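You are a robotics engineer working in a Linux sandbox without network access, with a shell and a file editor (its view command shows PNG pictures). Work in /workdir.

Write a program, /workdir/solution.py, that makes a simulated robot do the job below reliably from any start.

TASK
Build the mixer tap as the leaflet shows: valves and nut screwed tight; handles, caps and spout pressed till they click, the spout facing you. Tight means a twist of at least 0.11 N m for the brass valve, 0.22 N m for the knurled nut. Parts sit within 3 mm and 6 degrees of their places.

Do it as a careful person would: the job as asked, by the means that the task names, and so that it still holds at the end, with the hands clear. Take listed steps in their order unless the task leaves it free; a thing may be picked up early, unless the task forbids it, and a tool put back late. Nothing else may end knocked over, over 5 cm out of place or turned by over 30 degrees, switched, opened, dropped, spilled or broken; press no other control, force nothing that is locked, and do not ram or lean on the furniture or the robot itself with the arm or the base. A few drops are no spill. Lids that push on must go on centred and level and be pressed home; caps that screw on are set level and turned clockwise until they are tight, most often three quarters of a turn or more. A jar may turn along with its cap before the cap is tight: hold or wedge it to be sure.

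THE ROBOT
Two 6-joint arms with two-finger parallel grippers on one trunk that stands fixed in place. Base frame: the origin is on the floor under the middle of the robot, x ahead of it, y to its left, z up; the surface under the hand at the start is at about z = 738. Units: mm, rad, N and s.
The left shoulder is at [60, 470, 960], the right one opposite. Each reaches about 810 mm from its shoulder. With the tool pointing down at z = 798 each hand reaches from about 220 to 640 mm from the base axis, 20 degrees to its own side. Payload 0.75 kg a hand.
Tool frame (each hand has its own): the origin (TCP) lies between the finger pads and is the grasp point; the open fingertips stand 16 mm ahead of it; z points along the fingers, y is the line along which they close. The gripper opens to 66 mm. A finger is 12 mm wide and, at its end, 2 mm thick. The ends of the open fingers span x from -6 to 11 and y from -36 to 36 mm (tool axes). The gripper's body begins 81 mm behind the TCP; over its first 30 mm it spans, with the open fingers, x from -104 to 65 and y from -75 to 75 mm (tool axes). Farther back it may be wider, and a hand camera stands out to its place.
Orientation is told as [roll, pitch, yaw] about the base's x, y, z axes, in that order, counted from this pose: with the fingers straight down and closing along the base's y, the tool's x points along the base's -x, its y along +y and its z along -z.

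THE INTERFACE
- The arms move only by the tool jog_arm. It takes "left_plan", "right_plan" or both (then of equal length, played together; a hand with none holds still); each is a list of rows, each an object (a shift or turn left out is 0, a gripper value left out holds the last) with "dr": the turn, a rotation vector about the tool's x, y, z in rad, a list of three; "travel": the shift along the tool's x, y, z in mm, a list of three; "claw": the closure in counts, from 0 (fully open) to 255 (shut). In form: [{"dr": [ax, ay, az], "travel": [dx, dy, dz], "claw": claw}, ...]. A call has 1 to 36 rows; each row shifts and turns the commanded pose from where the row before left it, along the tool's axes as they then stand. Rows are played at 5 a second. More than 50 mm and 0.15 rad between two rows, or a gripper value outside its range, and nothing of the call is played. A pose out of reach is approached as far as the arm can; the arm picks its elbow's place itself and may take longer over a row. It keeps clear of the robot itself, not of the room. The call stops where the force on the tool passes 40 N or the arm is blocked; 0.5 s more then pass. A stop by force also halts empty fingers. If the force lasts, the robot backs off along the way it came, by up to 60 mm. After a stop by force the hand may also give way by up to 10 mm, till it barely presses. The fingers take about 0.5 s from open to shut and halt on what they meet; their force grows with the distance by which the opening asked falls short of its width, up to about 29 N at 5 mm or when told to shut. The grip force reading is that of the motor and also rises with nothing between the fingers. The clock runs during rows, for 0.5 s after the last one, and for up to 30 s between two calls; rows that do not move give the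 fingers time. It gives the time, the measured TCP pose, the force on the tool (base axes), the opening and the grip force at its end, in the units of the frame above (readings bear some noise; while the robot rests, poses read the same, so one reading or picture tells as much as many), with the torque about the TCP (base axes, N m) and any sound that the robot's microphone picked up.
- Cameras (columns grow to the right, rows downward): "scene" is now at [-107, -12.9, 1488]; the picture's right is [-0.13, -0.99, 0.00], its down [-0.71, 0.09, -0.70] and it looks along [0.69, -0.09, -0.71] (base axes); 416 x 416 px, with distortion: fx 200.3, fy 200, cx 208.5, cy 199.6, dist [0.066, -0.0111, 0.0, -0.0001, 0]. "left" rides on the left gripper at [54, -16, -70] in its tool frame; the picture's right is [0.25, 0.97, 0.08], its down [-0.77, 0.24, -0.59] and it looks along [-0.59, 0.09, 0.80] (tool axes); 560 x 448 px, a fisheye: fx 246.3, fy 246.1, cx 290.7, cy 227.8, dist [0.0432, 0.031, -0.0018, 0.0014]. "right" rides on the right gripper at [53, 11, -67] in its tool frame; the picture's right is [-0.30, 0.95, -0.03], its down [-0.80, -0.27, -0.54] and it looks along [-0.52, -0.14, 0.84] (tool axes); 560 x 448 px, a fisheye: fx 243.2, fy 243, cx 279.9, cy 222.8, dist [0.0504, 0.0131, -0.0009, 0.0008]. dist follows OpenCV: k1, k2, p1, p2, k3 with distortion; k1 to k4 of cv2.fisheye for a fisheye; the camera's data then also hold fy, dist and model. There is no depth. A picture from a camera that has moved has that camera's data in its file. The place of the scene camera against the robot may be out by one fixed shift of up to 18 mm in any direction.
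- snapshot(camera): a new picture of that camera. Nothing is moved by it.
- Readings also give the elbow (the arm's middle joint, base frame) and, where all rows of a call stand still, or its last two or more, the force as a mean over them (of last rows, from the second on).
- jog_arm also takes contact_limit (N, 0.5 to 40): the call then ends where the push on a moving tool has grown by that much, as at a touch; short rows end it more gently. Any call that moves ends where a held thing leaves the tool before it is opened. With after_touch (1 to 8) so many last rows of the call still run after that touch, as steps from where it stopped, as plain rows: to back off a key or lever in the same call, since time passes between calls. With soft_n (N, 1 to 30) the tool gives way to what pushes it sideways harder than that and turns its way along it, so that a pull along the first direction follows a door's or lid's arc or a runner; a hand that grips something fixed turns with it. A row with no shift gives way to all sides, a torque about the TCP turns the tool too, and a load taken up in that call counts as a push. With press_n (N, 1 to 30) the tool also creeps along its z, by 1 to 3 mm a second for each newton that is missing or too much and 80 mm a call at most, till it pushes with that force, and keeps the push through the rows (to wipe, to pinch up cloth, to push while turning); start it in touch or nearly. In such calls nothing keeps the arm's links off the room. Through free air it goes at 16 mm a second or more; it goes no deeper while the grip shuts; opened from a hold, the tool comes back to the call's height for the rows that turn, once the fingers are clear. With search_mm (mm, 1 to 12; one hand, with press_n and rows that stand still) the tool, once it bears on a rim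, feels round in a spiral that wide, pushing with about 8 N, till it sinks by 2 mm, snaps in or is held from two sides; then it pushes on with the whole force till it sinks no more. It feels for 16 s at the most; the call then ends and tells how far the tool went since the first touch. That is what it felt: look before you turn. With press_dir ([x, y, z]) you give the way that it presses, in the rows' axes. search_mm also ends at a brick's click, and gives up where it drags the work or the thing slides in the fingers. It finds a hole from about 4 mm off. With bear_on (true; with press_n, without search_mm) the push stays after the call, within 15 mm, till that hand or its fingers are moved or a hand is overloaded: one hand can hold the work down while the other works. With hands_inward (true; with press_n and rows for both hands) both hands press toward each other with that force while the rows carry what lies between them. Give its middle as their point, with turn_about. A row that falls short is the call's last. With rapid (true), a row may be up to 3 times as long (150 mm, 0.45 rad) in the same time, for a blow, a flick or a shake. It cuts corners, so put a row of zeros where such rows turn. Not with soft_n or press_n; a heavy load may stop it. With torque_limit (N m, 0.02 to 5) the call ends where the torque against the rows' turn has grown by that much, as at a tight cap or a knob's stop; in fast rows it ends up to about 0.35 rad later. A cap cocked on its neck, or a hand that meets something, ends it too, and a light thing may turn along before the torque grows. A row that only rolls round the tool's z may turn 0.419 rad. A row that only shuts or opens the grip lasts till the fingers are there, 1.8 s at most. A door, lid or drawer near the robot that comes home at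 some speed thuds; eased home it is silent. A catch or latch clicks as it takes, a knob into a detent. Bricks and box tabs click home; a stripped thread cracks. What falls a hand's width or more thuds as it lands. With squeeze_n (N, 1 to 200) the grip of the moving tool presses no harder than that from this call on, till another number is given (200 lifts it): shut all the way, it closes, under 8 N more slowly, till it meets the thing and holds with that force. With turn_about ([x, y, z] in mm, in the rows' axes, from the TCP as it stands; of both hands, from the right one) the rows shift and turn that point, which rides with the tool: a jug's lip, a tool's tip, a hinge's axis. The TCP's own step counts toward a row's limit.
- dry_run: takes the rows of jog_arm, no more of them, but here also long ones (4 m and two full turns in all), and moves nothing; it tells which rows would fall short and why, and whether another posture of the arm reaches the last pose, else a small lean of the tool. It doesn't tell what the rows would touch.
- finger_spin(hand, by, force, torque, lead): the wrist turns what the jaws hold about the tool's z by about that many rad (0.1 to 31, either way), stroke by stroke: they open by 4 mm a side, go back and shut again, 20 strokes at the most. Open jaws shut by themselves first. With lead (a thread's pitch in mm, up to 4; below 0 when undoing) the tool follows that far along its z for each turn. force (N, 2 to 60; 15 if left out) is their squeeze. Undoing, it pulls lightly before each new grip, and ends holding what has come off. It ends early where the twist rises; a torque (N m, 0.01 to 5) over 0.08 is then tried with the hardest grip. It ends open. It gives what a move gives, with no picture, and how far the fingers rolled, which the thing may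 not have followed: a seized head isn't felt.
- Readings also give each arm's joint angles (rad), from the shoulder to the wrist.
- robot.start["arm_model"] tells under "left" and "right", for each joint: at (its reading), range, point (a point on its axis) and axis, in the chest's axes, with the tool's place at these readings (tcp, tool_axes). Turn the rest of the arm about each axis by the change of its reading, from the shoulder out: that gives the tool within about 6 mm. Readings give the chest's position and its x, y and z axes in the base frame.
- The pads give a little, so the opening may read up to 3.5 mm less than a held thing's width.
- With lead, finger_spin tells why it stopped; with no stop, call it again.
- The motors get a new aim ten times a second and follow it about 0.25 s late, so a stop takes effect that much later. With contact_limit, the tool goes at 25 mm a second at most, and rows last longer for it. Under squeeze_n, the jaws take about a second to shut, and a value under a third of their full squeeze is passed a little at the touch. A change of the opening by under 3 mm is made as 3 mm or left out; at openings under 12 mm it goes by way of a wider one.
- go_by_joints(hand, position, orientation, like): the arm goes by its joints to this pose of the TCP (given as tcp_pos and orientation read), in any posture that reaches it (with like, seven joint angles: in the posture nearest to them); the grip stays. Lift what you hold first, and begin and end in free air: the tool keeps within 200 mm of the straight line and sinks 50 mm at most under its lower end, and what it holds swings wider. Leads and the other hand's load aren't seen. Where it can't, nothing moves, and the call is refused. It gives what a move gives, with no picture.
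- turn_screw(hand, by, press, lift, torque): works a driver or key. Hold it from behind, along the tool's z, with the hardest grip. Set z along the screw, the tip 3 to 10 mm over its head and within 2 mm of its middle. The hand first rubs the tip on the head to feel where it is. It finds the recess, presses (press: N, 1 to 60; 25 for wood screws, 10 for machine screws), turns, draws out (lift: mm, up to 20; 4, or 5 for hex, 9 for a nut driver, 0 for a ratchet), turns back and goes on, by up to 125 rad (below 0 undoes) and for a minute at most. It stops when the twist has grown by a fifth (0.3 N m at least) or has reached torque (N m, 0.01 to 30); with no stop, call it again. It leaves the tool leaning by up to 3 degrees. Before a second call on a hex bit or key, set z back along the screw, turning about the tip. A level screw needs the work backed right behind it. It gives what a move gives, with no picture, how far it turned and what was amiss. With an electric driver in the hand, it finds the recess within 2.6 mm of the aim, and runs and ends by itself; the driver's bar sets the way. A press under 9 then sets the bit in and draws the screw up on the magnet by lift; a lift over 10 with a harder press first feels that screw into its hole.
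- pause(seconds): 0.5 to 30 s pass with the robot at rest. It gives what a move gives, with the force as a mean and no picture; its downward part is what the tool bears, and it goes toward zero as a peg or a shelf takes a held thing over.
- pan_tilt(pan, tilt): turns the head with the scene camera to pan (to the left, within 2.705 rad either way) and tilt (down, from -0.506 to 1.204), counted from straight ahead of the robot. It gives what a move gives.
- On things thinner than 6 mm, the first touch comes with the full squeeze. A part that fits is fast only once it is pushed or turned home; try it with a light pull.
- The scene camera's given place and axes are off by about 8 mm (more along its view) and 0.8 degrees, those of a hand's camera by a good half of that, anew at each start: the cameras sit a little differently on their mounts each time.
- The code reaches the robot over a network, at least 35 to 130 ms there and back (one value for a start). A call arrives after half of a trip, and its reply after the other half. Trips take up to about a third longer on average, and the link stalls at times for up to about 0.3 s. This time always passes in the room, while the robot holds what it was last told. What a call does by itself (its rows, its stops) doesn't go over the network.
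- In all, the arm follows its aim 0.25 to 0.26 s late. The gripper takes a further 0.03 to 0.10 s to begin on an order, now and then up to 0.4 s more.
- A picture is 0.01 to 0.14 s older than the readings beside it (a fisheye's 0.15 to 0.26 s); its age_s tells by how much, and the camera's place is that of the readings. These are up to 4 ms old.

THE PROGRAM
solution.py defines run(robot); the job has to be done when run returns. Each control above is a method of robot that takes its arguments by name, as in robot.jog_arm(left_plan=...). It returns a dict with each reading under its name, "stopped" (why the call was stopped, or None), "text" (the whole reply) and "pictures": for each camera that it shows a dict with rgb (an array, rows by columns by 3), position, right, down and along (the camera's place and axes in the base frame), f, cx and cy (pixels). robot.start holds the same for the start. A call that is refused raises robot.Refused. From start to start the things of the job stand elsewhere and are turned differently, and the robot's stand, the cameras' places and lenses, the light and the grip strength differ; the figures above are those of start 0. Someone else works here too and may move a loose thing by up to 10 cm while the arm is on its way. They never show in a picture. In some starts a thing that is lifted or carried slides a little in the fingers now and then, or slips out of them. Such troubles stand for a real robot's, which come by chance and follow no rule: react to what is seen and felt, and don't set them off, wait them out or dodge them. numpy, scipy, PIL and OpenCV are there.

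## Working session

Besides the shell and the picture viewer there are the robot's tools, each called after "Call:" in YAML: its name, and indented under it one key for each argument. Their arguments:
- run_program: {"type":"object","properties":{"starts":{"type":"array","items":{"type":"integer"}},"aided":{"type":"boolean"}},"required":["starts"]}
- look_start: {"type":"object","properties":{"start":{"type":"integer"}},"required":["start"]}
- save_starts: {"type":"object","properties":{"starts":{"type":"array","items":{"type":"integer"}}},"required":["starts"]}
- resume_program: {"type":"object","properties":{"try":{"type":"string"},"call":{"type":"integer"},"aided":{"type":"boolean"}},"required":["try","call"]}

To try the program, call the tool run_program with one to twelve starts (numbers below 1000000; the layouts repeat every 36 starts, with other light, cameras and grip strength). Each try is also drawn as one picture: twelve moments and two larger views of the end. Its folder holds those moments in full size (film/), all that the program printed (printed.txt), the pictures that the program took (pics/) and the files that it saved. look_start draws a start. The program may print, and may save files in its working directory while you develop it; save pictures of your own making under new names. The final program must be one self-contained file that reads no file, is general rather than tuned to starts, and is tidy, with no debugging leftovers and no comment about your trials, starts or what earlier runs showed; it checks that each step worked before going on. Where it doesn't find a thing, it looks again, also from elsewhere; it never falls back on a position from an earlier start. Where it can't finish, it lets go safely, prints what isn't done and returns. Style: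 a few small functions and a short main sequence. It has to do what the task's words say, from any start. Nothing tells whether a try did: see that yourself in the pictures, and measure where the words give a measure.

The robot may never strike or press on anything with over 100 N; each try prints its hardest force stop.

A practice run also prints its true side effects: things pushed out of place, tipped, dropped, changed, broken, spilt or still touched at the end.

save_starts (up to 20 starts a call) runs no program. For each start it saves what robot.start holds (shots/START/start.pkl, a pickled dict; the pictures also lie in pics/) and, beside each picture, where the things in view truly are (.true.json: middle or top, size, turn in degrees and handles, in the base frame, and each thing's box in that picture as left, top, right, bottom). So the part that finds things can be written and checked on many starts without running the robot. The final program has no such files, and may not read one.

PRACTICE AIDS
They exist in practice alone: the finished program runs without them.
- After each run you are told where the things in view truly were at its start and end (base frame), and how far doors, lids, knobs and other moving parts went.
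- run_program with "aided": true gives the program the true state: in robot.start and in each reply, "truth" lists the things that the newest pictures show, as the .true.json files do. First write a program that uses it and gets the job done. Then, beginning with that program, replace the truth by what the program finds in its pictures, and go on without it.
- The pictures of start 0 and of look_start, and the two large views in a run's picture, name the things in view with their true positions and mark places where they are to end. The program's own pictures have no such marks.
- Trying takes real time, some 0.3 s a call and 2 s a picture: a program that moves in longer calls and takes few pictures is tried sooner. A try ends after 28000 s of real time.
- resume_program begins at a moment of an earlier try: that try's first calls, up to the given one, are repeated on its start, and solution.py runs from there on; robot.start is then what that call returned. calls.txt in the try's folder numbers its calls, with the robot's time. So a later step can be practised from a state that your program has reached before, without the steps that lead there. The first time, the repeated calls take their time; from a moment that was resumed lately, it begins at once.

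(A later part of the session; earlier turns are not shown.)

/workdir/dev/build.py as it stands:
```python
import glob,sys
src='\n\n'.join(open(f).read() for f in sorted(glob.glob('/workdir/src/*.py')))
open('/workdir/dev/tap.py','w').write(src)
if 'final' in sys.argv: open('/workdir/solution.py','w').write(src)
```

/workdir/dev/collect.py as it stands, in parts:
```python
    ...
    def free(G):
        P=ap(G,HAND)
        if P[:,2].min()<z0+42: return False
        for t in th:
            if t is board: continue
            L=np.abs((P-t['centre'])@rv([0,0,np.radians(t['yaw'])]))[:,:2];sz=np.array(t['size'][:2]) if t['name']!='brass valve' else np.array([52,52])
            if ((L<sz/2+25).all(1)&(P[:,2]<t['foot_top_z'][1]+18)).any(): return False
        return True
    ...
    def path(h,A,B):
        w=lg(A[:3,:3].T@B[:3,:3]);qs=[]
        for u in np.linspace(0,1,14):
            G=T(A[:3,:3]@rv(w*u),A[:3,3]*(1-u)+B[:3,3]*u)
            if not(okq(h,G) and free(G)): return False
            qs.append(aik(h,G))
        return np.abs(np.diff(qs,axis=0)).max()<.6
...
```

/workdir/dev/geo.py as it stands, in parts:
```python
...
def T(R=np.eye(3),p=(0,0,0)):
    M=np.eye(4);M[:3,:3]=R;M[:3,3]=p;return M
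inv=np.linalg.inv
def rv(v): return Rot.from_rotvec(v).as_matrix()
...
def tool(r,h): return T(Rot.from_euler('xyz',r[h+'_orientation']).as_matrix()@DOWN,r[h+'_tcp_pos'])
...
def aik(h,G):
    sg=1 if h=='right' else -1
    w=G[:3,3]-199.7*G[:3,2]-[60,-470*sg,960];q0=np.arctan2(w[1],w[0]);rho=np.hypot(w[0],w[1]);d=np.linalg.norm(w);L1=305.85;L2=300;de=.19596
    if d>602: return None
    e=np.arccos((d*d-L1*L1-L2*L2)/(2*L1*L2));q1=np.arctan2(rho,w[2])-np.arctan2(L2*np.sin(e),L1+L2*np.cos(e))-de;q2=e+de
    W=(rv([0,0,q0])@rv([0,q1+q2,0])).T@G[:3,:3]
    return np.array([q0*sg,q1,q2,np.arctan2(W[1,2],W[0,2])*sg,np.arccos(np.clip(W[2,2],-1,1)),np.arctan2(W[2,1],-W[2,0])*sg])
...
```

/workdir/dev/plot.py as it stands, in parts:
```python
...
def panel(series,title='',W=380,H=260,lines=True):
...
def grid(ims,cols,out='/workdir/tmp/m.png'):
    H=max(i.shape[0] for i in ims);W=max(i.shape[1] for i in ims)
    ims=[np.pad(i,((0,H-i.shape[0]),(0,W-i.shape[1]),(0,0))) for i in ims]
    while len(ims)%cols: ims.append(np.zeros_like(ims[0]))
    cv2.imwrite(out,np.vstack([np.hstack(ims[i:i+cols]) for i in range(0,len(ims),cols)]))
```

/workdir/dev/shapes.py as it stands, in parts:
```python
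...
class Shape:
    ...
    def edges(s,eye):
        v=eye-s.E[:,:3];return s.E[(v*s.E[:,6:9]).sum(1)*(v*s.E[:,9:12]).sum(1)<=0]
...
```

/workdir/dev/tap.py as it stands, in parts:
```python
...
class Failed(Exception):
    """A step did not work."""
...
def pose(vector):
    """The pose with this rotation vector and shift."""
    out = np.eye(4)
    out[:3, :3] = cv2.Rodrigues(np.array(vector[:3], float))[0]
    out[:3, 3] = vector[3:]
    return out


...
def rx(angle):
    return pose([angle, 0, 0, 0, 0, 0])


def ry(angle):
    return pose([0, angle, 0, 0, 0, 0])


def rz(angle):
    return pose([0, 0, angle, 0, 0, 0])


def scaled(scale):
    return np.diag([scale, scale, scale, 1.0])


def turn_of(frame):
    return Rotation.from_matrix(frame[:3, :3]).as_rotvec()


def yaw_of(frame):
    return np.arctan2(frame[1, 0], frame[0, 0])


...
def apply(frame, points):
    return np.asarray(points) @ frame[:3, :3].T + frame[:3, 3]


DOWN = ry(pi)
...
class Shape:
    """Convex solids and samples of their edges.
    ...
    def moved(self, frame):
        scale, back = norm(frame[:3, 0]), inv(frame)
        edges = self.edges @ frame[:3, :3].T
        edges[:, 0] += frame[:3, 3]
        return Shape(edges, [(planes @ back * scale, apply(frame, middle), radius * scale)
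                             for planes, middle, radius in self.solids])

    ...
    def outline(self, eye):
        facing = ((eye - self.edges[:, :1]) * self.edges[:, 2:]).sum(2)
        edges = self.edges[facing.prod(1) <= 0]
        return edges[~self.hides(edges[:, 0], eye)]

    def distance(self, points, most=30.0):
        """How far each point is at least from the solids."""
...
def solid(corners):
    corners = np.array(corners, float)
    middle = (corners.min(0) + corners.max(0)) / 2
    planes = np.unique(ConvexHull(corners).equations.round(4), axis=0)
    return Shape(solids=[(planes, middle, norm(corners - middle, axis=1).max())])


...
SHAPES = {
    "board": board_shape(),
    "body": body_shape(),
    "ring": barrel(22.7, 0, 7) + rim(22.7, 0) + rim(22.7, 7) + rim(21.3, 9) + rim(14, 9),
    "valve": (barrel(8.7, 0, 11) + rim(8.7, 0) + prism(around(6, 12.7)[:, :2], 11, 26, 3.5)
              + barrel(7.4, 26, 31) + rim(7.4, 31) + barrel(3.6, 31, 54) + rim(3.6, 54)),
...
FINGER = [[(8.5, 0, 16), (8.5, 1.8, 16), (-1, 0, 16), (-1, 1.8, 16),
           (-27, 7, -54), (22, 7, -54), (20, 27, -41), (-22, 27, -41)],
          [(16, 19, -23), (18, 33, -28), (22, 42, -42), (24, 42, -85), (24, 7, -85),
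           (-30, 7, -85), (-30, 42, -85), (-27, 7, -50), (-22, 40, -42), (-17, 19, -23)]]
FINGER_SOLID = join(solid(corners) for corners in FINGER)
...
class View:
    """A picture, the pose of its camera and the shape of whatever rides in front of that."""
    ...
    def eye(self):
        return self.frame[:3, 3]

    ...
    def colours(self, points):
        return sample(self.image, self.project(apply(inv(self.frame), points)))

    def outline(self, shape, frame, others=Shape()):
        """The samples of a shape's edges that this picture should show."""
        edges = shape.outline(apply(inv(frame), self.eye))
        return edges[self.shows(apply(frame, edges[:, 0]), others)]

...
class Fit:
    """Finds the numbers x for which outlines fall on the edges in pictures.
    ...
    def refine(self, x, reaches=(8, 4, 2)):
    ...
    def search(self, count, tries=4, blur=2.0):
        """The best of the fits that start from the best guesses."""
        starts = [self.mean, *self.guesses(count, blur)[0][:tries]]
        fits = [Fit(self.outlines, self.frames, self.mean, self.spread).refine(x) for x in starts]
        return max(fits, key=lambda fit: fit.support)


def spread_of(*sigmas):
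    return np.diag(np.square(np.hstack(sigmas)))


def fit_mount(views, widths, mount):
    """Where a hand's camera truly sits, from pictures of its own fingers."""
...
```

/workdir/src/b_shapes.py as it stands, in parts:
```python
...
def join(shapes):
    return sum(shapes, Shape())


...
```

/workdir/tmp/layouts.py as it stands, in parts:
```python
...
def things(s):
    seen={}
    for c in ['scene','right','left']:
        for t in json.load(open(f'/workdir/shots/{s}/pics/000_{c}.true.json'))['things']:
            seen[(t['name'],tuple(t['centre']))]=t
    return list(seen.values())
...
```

```bash
cd /workdir && cat > tmp/a.py <<'E'
import sys,time,pickle;sys.path.insert(0,'dev');sys.path.insert(0,'tmp')
from geo import *;from plot import *;from ctl import ori
ims=[]
for s in (0,3,5,10):
  D=pickle.load(open(f'runs/007_start{s}/log.pkl','rb'))
  for h in('left','right'):
    A=[];T0=tool(D['start'],h);fix=T(ori(),T0[:3,3])@inv(T0)
    for name,kw,cmd,r in D['log']:
        if h+'_plan' not in kw: continue
        rows=kw[h+'_plan'];mv=[x for x in rows if 'dr' in x]
        if 'dr' in rows[-1] or not mv or np.abs(mv[-1]['travel']).max()<1: continue
        C=fix@cmd[h];qc=aik(h,C);qp=aik(h,C@inv(T(rv(mv[-1]['dr']),mv[-1]['travel'])));q=aik(h,tool(r,h))
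        if qc is None or qp is None: continue
        A.append(np.r_[qc-q,qc-qp,np.hypot(*(C[:2,3]-[60,470 if h=='left' else -470]))])
    A=np.array(A);out=[]
    for j in range(6):
        p=A[:,6+j]>.003;n=A[:,6+j]<-.003
        out.append(f'{A[p,j].mean()*1e3:5.1f}({A[p,j].std()*1e3:.1f}) {A[n,j].mean()*1e3:5.1f}({A[n,j].std()*1e3:.1f})')
        if j in(1,2,4) and s<4: ims.append(panel([(A[p,12],A[p,j]*1e3),(A[n,12],A[n,j]*1e3)],f'{s}{h} j{j}',300,190,lines=False))
    print(s,h[0],' | '.join(out))
grid(ims,3)
E
python tmp/a.py
```

```text
0 l   0.8(1.4)  -5.8(4.0) |   2.8(10.8) -25.9(7.6) |  15.5(6.2)  -2.0(6.6) |   3.1(3.7)  -5.9(4.3) | -13.1(4.1) -21.6(4.1) |   4.9(5.3)  -5.6(6.0)
0 r   2.6(1.9)  -0.2(3.9) |   6.5(7.3) -25.3(7.7) |   4.8(5.1) -11.1(8.2) |   1.4(4.3)  -6.1(4.1) |  -5.8(4.2)  -9.5(3.7) |   5.0(4.5)  -0.4(5.4)
3 l   2.1(2.0)  -2.2(1.6) |  12.7(7.2) -21.3(9.7) |  12.4(6.5)  -2.9(9.0) |   8.6(10.8)  -4.9(11.7) | -11.5(4.9) -19.6(4.1) |  11.0(13.0)  -4.4(8.9)
3 r   2.5(1.6)  -2.5(1.8) |   4.4(8.6) -22.7(10.3) |   8.8(4.2)  -0.5(11.9) |   2.4(3.3)  -2.3(3.8) |  -9.5(7.4) -16.9(4.5) |   4.7(4.1)  -4.1(4.4)
5 l   1.2(3.0)  -0.2(3.5) |  11.8(8.2) -18.3(7.2) |   4.9(6.2)  -9.3(7.9) |   0.8(6.5)  -0.8(8.3) |  -1.4(7.5)  -6.9(5.8) |   2.7(7.7)   1.0(7.8)
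5 r   3.1(2.0)  -2.3(3.4) |   4.5(8.8) -24.0(12.4) |  12.4(7.3)   0.2(11.6) |   2.1(3.9)  -5.9(5.8) | -10.3(6.0) -16.9(5.1) |   2.6(7.9)  -4.4(5.4)
10 l   2.6(2.7)  -3.9(2.2) |   4.2(12.1) -28.6(8.8) |  14.6(4.5)   2.6(7.7) |   5.6(5.7)  -9.2(10.9) | -12.2(4.1) -18.2(5.5) |   9.1(12.5)  -1.2(7.1)
10 r   2.5(1.6)  -0.8(2.2) |   3.0(8.4) -28.7(7.9) |  11.4(3.8)  -0.0(8.8) |   4.4(4.9)  -5.1(3.9) | -10.1(5.5) -17.9(5.6) |   4.8(7.9)  -2.9(4.8)
```

View /workdir/tmp/m.png

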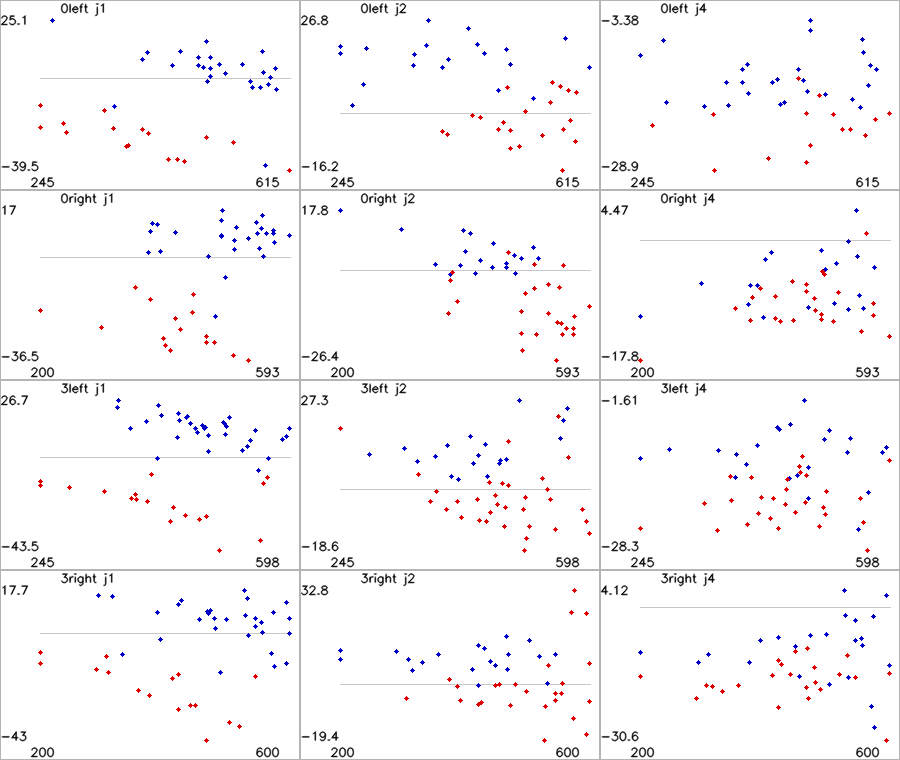

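```bash
cd /workdir && cat > src/d_arm.py <<'E'
# ---------------------------------------------------------------- arms

UPPER_ARM, FOREARM, WRIST = (59.55, 0, 300), 300, 199.7
JOINT_RANGE = np.array([(-2.5, 2.5), (-0.9, 1.17), (0.42, 2.7), (-2.2, 2.2), (0.3, 2.12), (-2.9, 2.9)])
JOINT_STIFFNESS = 170e3
WIDEST = 66


def lattice(xs, ys, zs):
    return np.array(list(product(xs, ys, zs)), float)


GRIPPER_POINTS = np.vstack([lattice(np.linspace(-104, 65, 9), np.linspace(-75, 75, 9), (-111, -81)),
                            lattice((40, 55, 70), np.linspace(-32, 32, 5), (-58,)),
                            lattice((-60, 0, 60), (-50, 0, 50), (-150, -200, -240))])
FINGER_POINTS = np.unique(np.vstack([np.linspace(a, b, 9) for a, b in combinations(FINGER[0], 2)]
                                    + [FINGER[1]]).round(), axis=0)


def hand_points(width):
    return np.vstack([GRIPPER_POINTS] + [apply(f, FINGER_POINTS) for f in finger_frames(width)])


class Arm:
    """One arm. Its true joint angles are the readings plus a bias that the pictures reveal.

    The joints stick, so each is aimed ahead of its goal by the friction in the way it is to move.
    """

    def __init__(self, robot, side):
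        self.robot, self.side = robot, side
        self.sign = 1 if side == "left" else -1
        self.shoulder = np.array([60.0, 470 * self.sign, 960])
        self.bias, self.trim = np.zeros(6), np.zeros(6)
        self.read(robot.start)
        self.aim = self.angles
        self.mount = inv(self.tool) @ View(robot.start["pictures"][side]).frame
        self.held, self.hold = None, np.eye(4)

    @property
    def joints(self):
        return self.angles + self.bias

    @property
    def tool(self):
        return self.forward(self.joints)

    def forward(self, q):
        return (pose([0, 0, q[0], *self.shoulder]) @ ry(q[1]) @ pose([0, q[2], 0, *UPPER_ARM])
                @ pose([0, 0, q[3], 0, 0, FOREARM]) @ ry(q[4]) @ pose([0, 0, q[5], 0, 0, WRIST]))

    def inverse(self, tool):
        x, y, z = tool[:3, 3] - WRIST * tool[:3, 2] - self.shoulder
        upper, kink = norm(UPPER_ARM), np.arctan2(UPPER_ARM[0], UPPER_ARM[2])
        bend = np.arccos(np.clip((x * x + y * y + z * z - upper ** 2 - FOREARM ** 2)
                                 / (2 * upper * FOREARM), -1, 1))
        swing = np.arctan2(y, x)
        lean = (np.arctan2(np.hypot(x, y), z)
                - np.arctan2(FOREARM * np.sin(bend), upper + FOREARM * np.cos(bend)))
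        hand = ry(-lean - bend) @ rz(-swing) @ tool
        return np.array([swing, lean - kink, bend + kink, np.arctan2(hand[1, 2], hand[0, 2]),
                         np.arccos(hand[2, 2].clip(-1, 1)), np.arctan2(hand[2, 1], -hand[2, 0])])

    def reaches(self, tool):
        q = self.inverse(tool) - self.bias
        return bool(((q > JOINT_RANGE[:, 0]) & (q < JOINT_RANGE[:, 1])).all())

    def read(self, reply):
        turn = Rotation.from_euler("xyz", reply[f"{self.side}_orientation"]).as_rotvec()
        self.angles = self.inverse(pose([*turn, *reply[f"{self.side}_tcp_pos"]]) @ DOWN)
        self.width = reply[f"{self.side}_width"]
        self.force = np.array(reply[f"{self.side}_contact_force"])
        self.twist = reply[f"{self.side}_wrist_torque"][2]
        self.stopped, self.text = reply.get("stopped"), reply["text"]

    def jog(self, rows, **options):
        for first in range(0, len(rows), 36):
            plan = {f"{self.side}_plan": rows[first:first + 36]}
            self.read(self.robot.jog_arm(**plan, **options))
            if self.stopped:
                self.aim = self.angles
                return

    def rows_to(self, aim):
        start, end = self.forward(self.aim), self.forward(aim)
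        turn, way = turn_of(inv(start) @ end), (inv(start) @ end)[:3, 3]
        count = 1 + int(max(norm(turn) / 0.145, norm(way) / 48))
        self.aim = aim
        return [{"dr": list(turn / count),
                 "travel": list(apply(pose([*(-turn * i / count), 0, 0, 0]), way / count))}
                for i in range(count)]

    def friction(self, q):
        """Middle and half width of the band within which the aim does not move a joint."""
        reach = norm(self.forward(q)[:2, 3] - self.shoulder[:2])
        return (self.trim + np.array([0, 12.5 - 0.05 * reach, 0, 0, 0, 0]) / 1000,
                np.array([2, 5 + 0.027 * reach, 6, 2, 3.5, 2.5]) / 1000)

    def give(self, q, push):
        """How far the aim must lie beyond these angles for the tool to push down that hard."""
        height = np.array([self.forward(q + d)[2, 3] for d in 1e-4 * np.eye(7, 6, -1)])
        return push * (height[0] - height[1:]) / 1e-4 / JOINT_STIFFNESS

    def follow(self, path, push=0, free=True, rest=2, **options):
        """Go through these joint angles, one to a row. In free air, learn from the miss."""
        last, rows = self.joints, []
        middle, band = self.friction(last)
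        lead = ((self.aim - self.angles - middle) / band).clip(-1, 1)
        for q, force in zip(path, np.broadcast_to(push, len(path))):
            middle, band = self.friction(q)
            lead, last = (lead + (q - last) / 0.001).clip(-1, 1), q
            rows += self.rows_to(q - self.bias + middle + lead * band + self.give(q, force))
        self.jog(rows + [{"travel": [0, 0, 0]}] * rest, **options)
        if free and not self.stopped:
            self.trim += 0.6 * (np.abs(lead) > 0.9) * (last - self.joints).clip(-0.012, 0.012)

    def straight(self, start, end, step):
        turn, way = turn_of(inv(start) @ end), end[:3, 3] - start[:3, 3]
        count = 1 + int(max(norm(way), 300 * norm(turn)) / step)
        return [self.inverse(at(*way * u) @ start @ pose([*turn * u, 0, 0, 0]))
                for u in np.arange(1, count + 1) / count]

    def move(self, goal, step=8, **options):
        self.follow(self.straight(self.tool, goal, step), **options)

    def settle(self, goal, within=0.5):
        for _ in range(5):
            miss = apply(goal, (0, 0, 20)) - apply(self.tool, (0, 0, 20))
            if norm(miss * (1, 1, 0.4)) < within:
                return
            self.move(goal)

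    def open(self, width=WIDEST):
        claw = int(np.clip((WIDEST - width) / WIDEST * 255, 0, 255))
        self.jog([{"claw": claw}, {"travel": [0, 0, 0]}])

    def shut(self):
        self.open(0)

    def view(self):
        return View(self.robot.snapshot(camera=self.side)["pictures"][self.side])
E
cat > src/e_world.py <<'E'
# ---------------------------------------------------------------- the work place

BOARD, SCALE, BODY = slice(12, 16), 16, slice(17, 20)
TABLE = solid(lattice((-900, 900), (-500, 500), (-60, -12)))
LEAFLET = solid([(x, y, z) for x in (-350, 350) for y, z in ((185, -12), (265, 260), (450, 260), (450, -12))])


@dataclass(eq=False)
class Part:
    kind: str
    frame: np.ndarray
    seat: np.ndarray = None


def flat(x, y, z, yaw, scale=1.0):
    return pose([0, 0, yaw, x, y, z]) @ scaled(scale)


def find_flat(view, kind, places, sigmas):
    """The best fit of a level thing near any of these (x, y, z, yaw, scale)."""
    def fit_at(place):
        return Fit([(view, view.outline(SHAPES[kind], flat(*place)))],
                   lambda x: [inv(view.frame) @ flat(*x)], place, spread_of(sigmas))
    guesses = [pair for place in places for pair in list(zip(*fit_at(place).guesses(5000, 1.4)))[:3]]
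    guesses.sort(key=lambda pair: -pair[1])
    return max((fit_at(x).refine(x, (5, 3, 2)) for x, _ in guesses[:16]), key=lambda fit: fit.support)


class World:
    """What is known: a Kalman filter over both arms' biases, board, scale and body, and the parts."""

    def __init__(self, robot):
        self.robot = robot
        self.arms = [Arm(robot, "left"), Arm(robot, "right")]
        self.state = np.zeros(20)
        bias = [0.018, 0.008, 0.008, 0.045, 0.035, 0.055]
        self.spread = spread_of(bias, bias, 20, 18, 8, 0.02, 0.025, 20, 18, 0.03)
        self.spread[[12, 13, 17, 18], [17, 18, 12, 13]] = 380, 310, 380, 310
        self.parts = []

    @property
    def scale(self):
        return self.state[SCALE]

    @property
    def board(self):
        return flat(*self.state[BOARD])

    @property
    def body(self):
        x, y, yaw = self.state[BODY]
        return flat(x, y, self.board[2, 3], yaw)

    def at(self, x, y, z):
        """A shift by nominal lengths."""
        return at(x * self.scale, y * self.scale, z * self.scale)

    def shape(self, kind, frame):
        return SHAPES[kind].moved(frame @ scaled(self.scale))

    def solids(self, *but):
        """All that stands on the table, but for the named things."""
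        shapes = [self.shape(kind, frame) for kind, frame in (("board", self.board), ("body", self.body))
                  if kind not in but]
        held = [arm.held for arm in self.arms]
        shapes += [self.shape(part.kind, part.frame) for part in self.parts if part not in (*but, *held)]
        return Shape(solids=[piece for shape in shapes for piece in shape.solids])

    def obstacles(self, *but):
        return self.solids(*but) + (TABLE + LEAFLET).moved(self.board)

    def overview(self):
        """Find the board and the body roughly, with the head's camera."""
        view = View(self.robot.snapshot(camera="scene")["pictures"]["scene"])
        places = [(x, y, 750, -pi / 2, 0.96) for x in (380, 480, 580) for y in range(-240, 241, 120)]
        board = find_flat(view, "board", places, (40, 50, 3, 0.1, 0.025))
        x, y, z, _, scale = board.x
        body = find_flat(view, "body", [(x, y, z, i * pi / 12, scale) for i in range(24)],
                         (60, 90, 0.1, 0.1, 0.001))
        hot, cold = view.colours(apply(flat(*body.x), [(-80, -42, 24), (80, -42, 24)])) @ (1, 0, -1)
        self.state[12:] = *board.x, *body.x[:2], body.x[3] + pi * (cold > hot)
        return min(board.support, body.support) > 0.5

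    def locate(self, arm, view, angles, width, wide=False):
        """Work out where a hand's picture was taken, and learn from it. False if it can't."""
        own = slice(0, 6) if arm is self.arms[0] else slice(6, 12)

        def place(bias):
            tool = arm.forward(angles + bias)
            view.frame = tool @ arm.mount
            view.cover = join(FINGER_SOLID.moved(tool @ frame @ at(dx, dy, 0))
                              for frame in finger_frames(width) for dx, dy in ((1, 1), (-1, -1)))
            if arm.held:
                view.cover += self.shape(arm.held.kind, tool @ arm.hold @ at(0, 0, -1) @ scaled(1.08))

        def frames(x):
            camera = inv(arm.forward(angles + x[own] + x[20:]) @ arm.mount)
            return [camera @ flat(*x[12:17]), camera @ flat(x[17], x[18], x[14], x[19], x[SCALE])]

        def fit():
            size = scaled(self.scale)
            outlines = [(view, view.outline(SHAPES[kind], frame @ size, self.solids(kind)))
                        for kind, frame in (("board", self.board), ("body", self.body))]
            spread = spread_of(np.zeros(12), 0.3, 0.3, 0, 0.0005, 0, 1.5, 1.5, 0.01, [0.003] * 3, [0.005] * 3)
            spread[:20, :20] += self.spread
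            return Fit(outlines, frames, np.r_[self.state, np.zeros(6)], spread)

        place(self.state[own])
        best = fit().search(*((20000, 6) if wide else (500, 1)))
        view.fit = best
        if best.support < 0.5:
            return False
        self.state, self.spread = best.x[:20], best.covariance[:20, :20]
        arm.bias = best.x[own] + best.x[20:]
        place(arm.bias)
        for part in self.parts:
            if part.seat is not None:
                part.frame = self.body @ part.seat
        return True

    def look(self, arm):
        view = arm.view()
        view.located = self.locate(arm, view, arm.angles, arm.width)
        return view

    def load_points(self, arm):
        """Points on the hand and on what it holds, in the tool frame."""
        points = hand_points(arm.width)
        if arm.held:
            points = np.vstack([points, self.shape(arm.held.kind, arm.hold).edges[::5, 0]])
        return points

    def route(self, arm, goal):
        """Joint angles that lead up, across and down to the goal without touching anything."""
        obstacles, points, start = self.obstacles(), self.load_points(arm), arm.tool

        def gap(tool):
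            return obstacles.distance(apply(tool, points)).min()

        need = min(14, gap(start) - 1, gap(goal) - 1)
        for rise in (0, 15, 40, 70, 110, 160, 220):
            top = max(start[2, 3], goal[2, 3]) + rise
            over = [at(0, 0, (top - tool[2, 3]) * (rise > 0)) @ tool for tool in (start, goal)]
            first, last = (arm.inverse(tool).clip(*JOINT_RANGE.T) for tool in over)
            count = 1 + int(max(np.abs(last - first).max() / 0.11, norm((over[1] - over[0])[:3, 3]) / 32))
            across = list(np.linspace(first, last, count + 1)[1:])
            ends = [arm.straight(start, over[0], 25), arm.straight(over[1], goal, 25)] if rise else [[], []]
            ends = [[q.clip(*JOINT_RANGE.T) for q in end] for end in ends]
            if (all(gap(arm.forward(q)) > (14 if rise else need) for q in np.linspace(first, last, 2 * count))
                    and all(gap(arm.forward(q)) > min(need, 4) for q in ends[0] + ends[1])):
                return ends[0] + across + ends[1]
        return None

    def travel(self, arm, goal):
        path = self.route(arm, goal)
        if path is None:
            raise Failed("no free way for the arm")
        arm.follow(path)

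    def home(self, arm):
        return at(290, 470 * arm.sign, 1010) @ DOWN
E
python dev/build.py; cat > tmp/a.py <<'E'
import sys,time,pickle;sys.path.insert(0,'dev');sys.path.insert(0,'tmp')
from tap import *;import geo;from layouts import things
class R:
    def __init__(s,D): s.start=D['start'];s.D=D
    def snapshot(s,camera): return {'pictures':{'scene':s.D['pics'][0]['pic']}}
def one(s):
    D=pickle.load(open(f'runs/007_start{s}/log.pkl','rb'));w=World(R(D));w.overview();sc,obj,cams,_,_=pickle.load(open(f'tmp/ba{s}.pkl','rb'));out=[];t=time.time()
    for a in w.arms:
        E=[e for e in D['pics'] if e['h']==a.side][:6];E=[E[0],E[1],E[3]]
        a.mount,_=fit_mount([View(e['pic']) for e in E],[e['r'][a.side+'_width'] for e in E],a.mount)
    for n in (slice(0,5),slice(5,None,2)):
      for a in w.arms:
        for i,e in [(i,e) for i,e in enumerate(D['pics']) if e['h']==a.side and 'of' in e][n]:
            a.read(e['r']);v=View(e['pic']);ok=w.locate(a,v,a.angles,a.width,n.start==0)
            if i in cams:
                A=inv(w.board)@a.tool;B=inv(obj[0][1])@cams[i]@inv(a.mount);out.append((v.fit.support,*(A-B)[:3,3],np.degrees(norm(turn_of(inv(A)@B)))))
      print(s,w.state[12:]-np.r_[obj[0][1][:3,3],yaw_of(obj[0][1]),0,obj[1][1][:2,3],yaw_of(obj[1][1])],round(w.scale-sc,4))
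    o=np.array(out);print(s,o[:10,0],'min',np.sort(o[:,0])[:4],'rms',o[10:,1:].std(0),'max',np.abs(o[10:,1:]).max(0),(time.time()-t)/len(o))
from multiprocessing import Pool
Pool(2).map(one,(0,3,5,10,16,28))
E
export OMP_NUM_THREADS=1 OPENBLAS_NUM_THREADS=1; python tmp/a.py
```

```text
0 [-1.24 -2.31  0.77  0.    0.96  0.76 -3.06  6.28] 0.0007
0 [-1.11 -0.23  1.35  0.    0.96 -1.2   0.41  6.28] 0.0002
0 [0.64 0.58 0.53 0.58 0.64 0.63 0.62 0.55 0.62 0.64] min [0.46 0.48 0.51 0.51] rms [1.17 0.84 0.74 0.24] max [6.39 3.05 1.92 1.36] 0.15919970531089633
10 [ 0.14 -0.33  3.58  0.    0.93  0.68  2.29  6.29] -0.0019
10 [-1.35  1.27  1.55  0.    0.93 -0.18  2.35  6.29] -0.0018
10 [0.62 0.68 0.61 0.57 0.59 0.71 0.69 0.66 0.64 0.66] min [0.5  0.5  0.54 0.55] rms [2.08 1.38 1.4  1.1 ] max [10.45  5.48  5.83  5.24] 0.12829220294952393
16 [10.21  2.99 -0.74  0.    0.97 10.32  4.18  0.  ] 0.0017
16 [10.74  4.    0.68  0.    0.97 10.44  3.88  0.01] 0.0007
16 [0.57 0.66 0.6  0.56 0.65 0.63 0.65 0.67 0.72 0.67] min [0.43 0.49 0.49 0.49] rms [1.56 1.39 1.23 1.02] max [6.94 6.35 5.   4.98] 0.11911897098316866
3 [ 0.11  1.67 -0.97 -0.    0.96  0.22  2.66 -0.  ] 0.0019
3 [-0.42  1.07 -0.39  0.    0.96  0.51  1.36 -0.01] 0.0005
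3 [0.53 0.56 0.5  0.57 0.56 0.59 0.66 0.64 0.64 0.67] min [0.46 0.49 0.5  0.5 ] rms [0.7  0.74 0.77 0.23] max [1.9  3.21 2.32 1.19] 0.1374849123614175
5 [ 2.61 -4.05  0.62 -0.01  0.99  2.11 -2.17  6.27] -0.0008
5 [ 2.18 -3.4   1.19 -0.01  0.99  0.47 -2.61  6.27] 0.0001
5 [0.68 0.62 0.67 0.61 0.69 0.61 0.64 0.67 0.62 0.64] min [0.52 0.55 0.55 0.55] rms [0.87 0.5  0.65 0.12] max [1.81 1.61 2.34 0.52] 0.14509547710418702
28 [-3.86  0.29  2.29  0.    0.94 -3.92  0.8   0.  ] -0.0045
28 [-3.48  0.12  1.53 -0.    0.94 -2.56 -0.16 -0.  ] -0.0027
28 [0.55 0.59 0.64 0.66 0.6  0.55 0.6  0.62 0.68 0.59] min [0.48 0.5  0.5  0.51] rms [1.88 0.69 1.12 1.09] max [8.22 2.65 6.09 6.69] 0.11457929071390403
```

```bash
cd /workdir && sed -i 's/if best.support < 0.5:/if best.support < 0.4:/' src/e_world.py && cat > src/f_finding.py <<'E'
# ---------------------------------------------------------------- finding the parts

def fit_part(world, kind, frame, views, sigmas, others=Shape()):
    """A fit of a part's turn (about its middle) and shift, and the pose for its result."""
    middle = at(*apply(frame, (0, 0, KINDS[kind].pinch * world.scale)))
    size, about, cameras = scaled(world.scale), inv(middle) @ frame, [inv(view.frame) for view in views]

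    def placed(x):
        return middle @ pose(x) @ about

    outlines = [(view, view.outline(SHAPES[kind], frame @ size, others)) for view in views]
    return Fit(outlines, lambda x: cameras @ (placed(x) @ size), np.zeros(6), spread_of(sigmas)), placed


def refit(world, part, views, shift):
    """Bring a part's pose up to date; tells how well it matches."""
    turn = 0.001 if KINDS[part.kind].sides == 24 else 0.03 + shift / 40
    for spread in (shift, 1):
        fit, placed = fit_part(world, part.kind, part.frame, views, (0.01, 0.01, turn, spread, spread, 0.4),
                               world.solids(part))
        fit = fit.search(3000, 3, 1.5)
        part.frame = placed(fit.x)
    return fit.support


def refit_hold(world, arm, view):
    """See how the held part sits in the fingers; tells how well it matches."""
    own = View(view.lens)
    own.frame = arm.mount
    own.cover = join(FINGER_SOLID.moved(frame @ at(dx, 0, 0.5))
                     for frame in finger_frames(arm.width) for dx in (-1, 1))
    fit, placed = fit_part(world, arm.held.kind, arm.hold, [own], (0.015, 0.06, 0.03, 2, 0.5, 1.5))
    fit = fit.search(3000, 3)
    arm.hold = placed(fit.x)
    return fit.support


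def calibrate(world, arm):
    """Tie the commanded pose to the readings, and find the hand camera's true seat."""
    arm.jog([{"travel": [0, 0, -4]}] * 8, contact_limit=0.5)
    arm.move(world.home(arm), 35)
    views, widths = [], []
    for width in (20, 50, WIDEST):
        arm.open(width)
        views.append(arm.view())
        widths.append(arm.width)
    arm.mount, support = fit_mount(views, widths, arm.mount)
    return support


def viewpoint(world, arm, target, distance, bearing):
    """A free pose from which the hand's camera sees the target, from about this bearing."""
    obstacles, points = world.obstacles(), world.load_points(arm)
    ahead = np.arctan2(*(target - arm.shoulder)[1::-1])
    choices = product((0, 30, 60, 100, 150), (0, 0.25, 0.5), np.arange(-6, 7) * 0.3)
    for more, lean, turn in sorted(choices, key=lambda c: c[0] / 60 + 2 * c[1] + abs(c[2] - bearing)):
        tool = at(*target) @ rz(ahead + turn) @ ry(-lean) @ DOWN @ at(distance / 8 - 15, 0, -distance - more)
        if arm.reaches(tool) and obstacles.distance(apply(tool, points)).min() > 25 and world.route(arm, tool):
            return tool
    return None


def survey(world):
    """Pictures of the whole board from both hands."""
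    views = []
    for arm in world.arms:
        for x, y, bearing in ((0, -40, 0), (60, 70, 0.6), (190, -70, -0.4), (200, 60, 0.5), (330, 40, 1.0),
                              (380, -60, 0)):
            tool = viewpoint(world, arm, apply(world.board, (-arm.sign * x, y, 0)), 150, arm.sign * bearing)
            if tool is not None:
                world.travel(arm, tool)
                view = arm.view()
                if world.locate(arm, view, arm.angles, arm.width, wide=True):
                    views.append(view)
        world.travel(arm, world.home(arm))
    return views
E
cat > src/g_handling.py <<'E'
# ---------------------------------------------------------------- picking and placing

@dataclass
class Kind:
    """width and pinch: where the fingers hold it; sides, phase: the directions they may close in;
    level: the height of its foot on the tap; entry: how far above that it first meets the tap."""
    width: float
    pinch: float
    sides: int
    phase: float
    level: float
    entry: float


KINDS = {
    "ring": Kind(45.4, 6.5, 24, 0, 46, 10),
    "valve": Kind(25.4, 18.5, 6, pi / 6, 45, 11),
    "cover": Kind(37, 17, 24, 0, 55, 44),
    "bush": Kind(32, 25, 24, 0, 65, 20),
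    "nut": Kind(42.6, 13, 24, 0, 73, 20),
    "handle": Kind(24, 20, 4, pi / 4, 85, 14),
    "cap": Kind(20.6, 11, 24, 0, 105.5, 4.5),
    "spout": Kind(19, 115, 2, pi / 2, 72, 25),
}
PINCH = (1, 0, 11)
LEANS = np.radians(np.arange(-165, 181, 15))


def grasp(world, kind, turn, lean):
    """The tool's pose in the frame of the part that it holds."""
    return world.at(0, 0, KINDS[kind].pinch) @ rz(turn) @ ry(lean) @ DOWN @ inv(at(*PINCH))


def strain(arm, tool, points, obstacles):
    """How awkward a pose is for an arm; infinite if it is out of reach or not free."""
    if tool[2, 2] > -0.45 or not (arm.reaches(tool) and arm.reaches(at(0, 0, 35) @ tool)):
        return np.inf
    placed, margin = apply(tool, points), (-points[:, 2] / 14).clip(0, 6)
    if (obstacles.distance(placed, 12) - margin).min() < 0:
        return np.inf
    gap = (obstacles.distance(placed + (0, 0, 5), 12) - margin).min()
    q = arm.inverse(tool)
    return (max(0, 5 - gap) ** 2 / 4 + 12 * (1 + tool[2, 2]) + 0.1 * q[5] ** 2 + 0.2 * q[3] ** 2
            + 6 * max(0, 0.8 - q[2]) + 6 * max(0, 0.55 - q[4]))


def holds(world, arm, part, frame, free_turn=False):
    """For each lean with which the arm can hold the part there: the strain and the grasp."""
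    kind = KINDS[part.kind]
    sides = 24 if free_turn else kind.sides
    obstacles, points = world.obstacles(part), hand_points(kind.width * world.scale + 10)
    found = {}
    for lean in LEANS:
        grasps = [grasp(world, part.kind, kind.phase + 2 * pi * i / sides, lean) for i in range(sides)]
        strains = [strain(arm, frame @ g, points, obstacles) for g in grasps]
        if min(strains) < np.inf:
            found[lean] = min(strains), grasps[np.argmin(strains)]
    return found


def carry_plan(starts, ends):
    """The easiest (strain, arm, grasp) among holds that suit both ends of a carry."""
    plans = [(start[lean][0] + 2 * ends[arm][lean][0], arm, start[lean][1])
             for arm, start in starts.items() for lean in start if lean in ends[arm]]
    return min(plans, key=lambda plan: plan[0], default=(np.inf, None, None))


def engage(world, arm):
    """Send the other arm out of this one's way."""
    for other in world.arms:
        if other is not arm and norm((other.tool - world.home(other))[:3, 3]) > 60:
            world.travel(other, world.home(other))


def pick(world, arm, part, grip):
    kind = KINDS[part.kind]
    engage(world, arm)
    arm.open()
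    world.travel(arm, part.frame @ grip @ at(0, 0, -50))
    refit(world, part, [world.look(arm)], 5)
    arm.move(part.frame @ grip @ at(0, 0, -25))
    refit(world, part, [world.look(arm)], 2)
    arm.open(kind.width * world.scale + 10)
    arm.settle(part.frame @ grip @ at(0, 0, -20), 1)
    arm.move(part.frame @ grip @ at(0, 0, -2), 5)
    arm.settle(part.frame @ grip, 0.7)
    arm.shut()
    hold = inv(arm.tool) @ part.frame
    arm.held, arm.hold, part.seat = part, at(0, -apply(hold, (0, 0, kind.pinch * world.scale))[1], 0) @ hold, None
    arm.move(at(0, 0, 35) @ arm.tool)


def best_turn(world, arm, frame, sides=24):
    """The frame, turned about its axis so that the held part is easiest to bring there."""
    obstacles, points = world.obstacles(arm.held), hand_points(arm.width + 10)
    turns = [rz(2 * pi * i / sides) for i in range(sides)]
    strains = [strain(arm, frame @ turn @ inv(arm.hold), points, obstacles) for turn in turns]
    if min(strains) == np.inf:
        raise Failed("the part can't be set down as it is held")
    return turns[np.argmin(strains)]


def release(world, arm):
    part, arm.held = arm.held, None
    part.frame = arm.tool @ arm.hold
    arm.open(arm.width + 12)
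    arm.move(arm.tool @ at(0, 0, -40))
E
cat > dev/lab.py <<'E'
import sys,pickle,os,time
import tap
from tap import *
np.set_printoptions(precision=1,suppress=True,linewidth=190)
NAME={'trim ring':'ring','nylon bush':'bush','knurled nut':'nut','valve cover':'cover','red cap':'cap','blue cap':'cap','cross handle':'handle','brass valve':'valve','curved spout':'spout'}
HT={'ring':9,'bush':28,'nut':24.5,'cover':28,'cap':15,'handle':25,'valve':54}
OUT=None
def P(*a):
    global OUT
    if OUT is None: OUT=open('out.txt','w')
    print(f'[{Rob.n}]',*[round(float(x),2) if isinstance(x,(float,np.floating)) else x for x in a],file=OUT,flush=True)
class Rob:
    n=0;truth=[];last=None;t=0
    def __init__(s,robot,n=0): s.r=robot;s.start=robot.start;s.Refused=robot.Refused;Rob.n=n;Rob.truth=robot.start.get('truth',[]);s.seen=list(Rob.truth)
    def __getattr__(s,name):
        def call(**kw):
            r=getattr(s.r,name)(**kw);Rob.n+=1;Rob.last=r;Rob.t=r.get('t',Rob.t)
            if 'truth' in r: Rob.truth=r['truth'];s.seen+=r['truth']
            extra=[l for l in r['text'].split('\n') if not l.startswith(('t:','left_','right_','chest','head','left joints','right joints','stops so far','truth'))] if name!='snapshot' else []
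            if extra: P('   >>',name,' / '.join(extra)[:330])
            return r
        return call
LOOKS=[]
def watch(w):
    loc=World.locate
    def locate(self,arm,view,*a,**k):
        ok=loc(self,arm,view,*a,**k)
        if not ok: P('   locate failed',view.fit.support)
        return ok
    World.locate=locate
def keep(w,tag):
    r=w.robot;w.robot=None
    for a in w.arms: a.robot=None
    pickle.dump((Rob.n,w),open(f'state_{tag}.pkl','wb'));w.robot=r
    for a in w.arms: a.robot=r
    P('STATE',tag,'t',Rob.t)
def restore(robot,path):
    n,w=pickle.load(open(path,'rb'));w.robot=Rob(robot,n)
    for a in w.arms: a.robot=w.robot
    return w
def true_parts(w):
    seen=w.robot.seen;b=[t for t in seen if t['name']=='tap parts board'][-1];off=w.board[:3,3]-[*b['centre'][:2],b['foot_top_z'][0]+12*w.scale];out=[]
    for t in seen[::-1]:
        k=NAME.get(t['name'])
        if not k: continue
        if k=='spout': F=w.board@w.at(345,20.5,5.5)@rx(.05)
        else: F=at(*(t['centre']+off))@rz(np.radians(t['yaw']))@rx(np.radians(t['tilt']))@w.at(0,0,-HT[k]/2)
        same=[p for p in out if p.kind==k]
        if len(same)<(1 if k in('bush','nut','spout') else 2) and all(norm((p.frame-F)[:3,3])>15 for p in same): out.append(Part(k,F));out[-1].name=t['name']
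    return out
def rel(name,near=None):
    """truth of a thing in the body's frame"""
    b=[t for t in Rob.truth if t['name']=='tap body']
    if not b: return 'nobody'
    b=b[0];B=inv(at(*b['centre'][:2],b['foot_top_z'][0])@rz(np.radians(b['yaw'])));s=b['size'][0]/260
    L=[(apply(B,[*t['centre'][:2],t['foot_top_z'][0]])/s,t['yaw']-b['yaw'],t['tilt']) for t in Rob.truth if NAME.get(t['name'])==name]
    if near is not None: L=sorted(L,key=lambda l:norm(l[0][:2]-[near,0]))[:1]
    return ' '.join(f'{l[0]} yaw{l[1]} tilt{l[2]}' for l in L)+f" body{b['centre'][:2]}{b['yaw']}"
def show(M): return np.r_[M[:3,3],np.degrees(turn_of(M))]
def begin(robot):
    w=World(Rob(robot));watch(w)
    for a in w.arms: P('mount',calibrate(w,a))
    P('overview',w.overview(),w.state[12:]);w.parts=[Part('spout',w.board@w.at(345,20.5,5.5))]
    V=survey(w);P('survey',len(V),[round(v.fit.support,2) for v in V],w.state[12:]);w.parts=true_parts(w);keep(w,'survey');return w
E
python dev/build.py; cat > solution.py <<'E'
import sys;sys.path.insert(0,'/workdir/dev')
from lab import *
def put(w,kind,x):
    K=KINDS[kind];seat=w.at(x,0,K.level);plans=[]
    for p in w.parts:
        if p.kind==kind and p.seat is None:
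            plans.append((*carry_plan({a:holds(w,a,p,p.frame) for a in w.arms},{a:holds(w,a,p,w.body@seat@at(0,0,3),kind!='spout') for a in w.arms}),p))
    c,arm,grip,part=min(plans,key=lambda p:p[0]);P('==',kind,x,c,arm and arm.side)
    if arm is None: return
    P('lean',np.degrees(np.arccos(-grip[2,2])));pick(w,arm,part,grip);P('width',arm.width,K.width*w.scale,'hold',show(grip@arm.hold))
    seat=seat@best_turn(w,arm,w.body@seat@at(0,0,3),1 if kind=='spout' else 24)
    goal=lambda h:w.body@seat@at(0,0,h)@inv(arm.hold)
    err=lambda:show(inv(w.body@seat)@arm.tool@arm.hold)
    w.travel(arm,goal(K.entry+18))
    for h in (K.entry+6,K.entry+2):
        v=w.look(arm);P('look',v.fit.support,'hold',refit_hold(w,arm,v),show(grip@arm.hold),'err',err(),rel(kind,x));arm.move(goal(h));P('moved',err());arm.settle(goal(h));P('settled',err())
    arm.move(goal(0),3,free=False);P('down',err(),arm.force,rel(kind,x))
    for f in (6,15,28) if kind in('handle','cap','spout') else (6,):
        arm.follow([arm.joints]*3,push=np.linspace(f/2,f,3),free=False);P('push',f,err(),arm.force,rel(kind,x))
    w.look(arm);keep(w,f'{kind}{x}in')
    arm.follow([arm.joints],free=False);release(w,arm);w.look(arm);P('released',rel(kind,x));part.seat=seat;part.frame=w.body@seat;keep(w,f'{kind}{x}')
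def run(robot):
    w=begin(robot)
    for kind,x in(('ring',-80),('ring',80),('valve',-80),('valve',80),('bush',0),('nut',0)):
        try: put(w,kind,x)
        except Failed as e: P('FAILED',e);return
E
```

```text
(no output)
```

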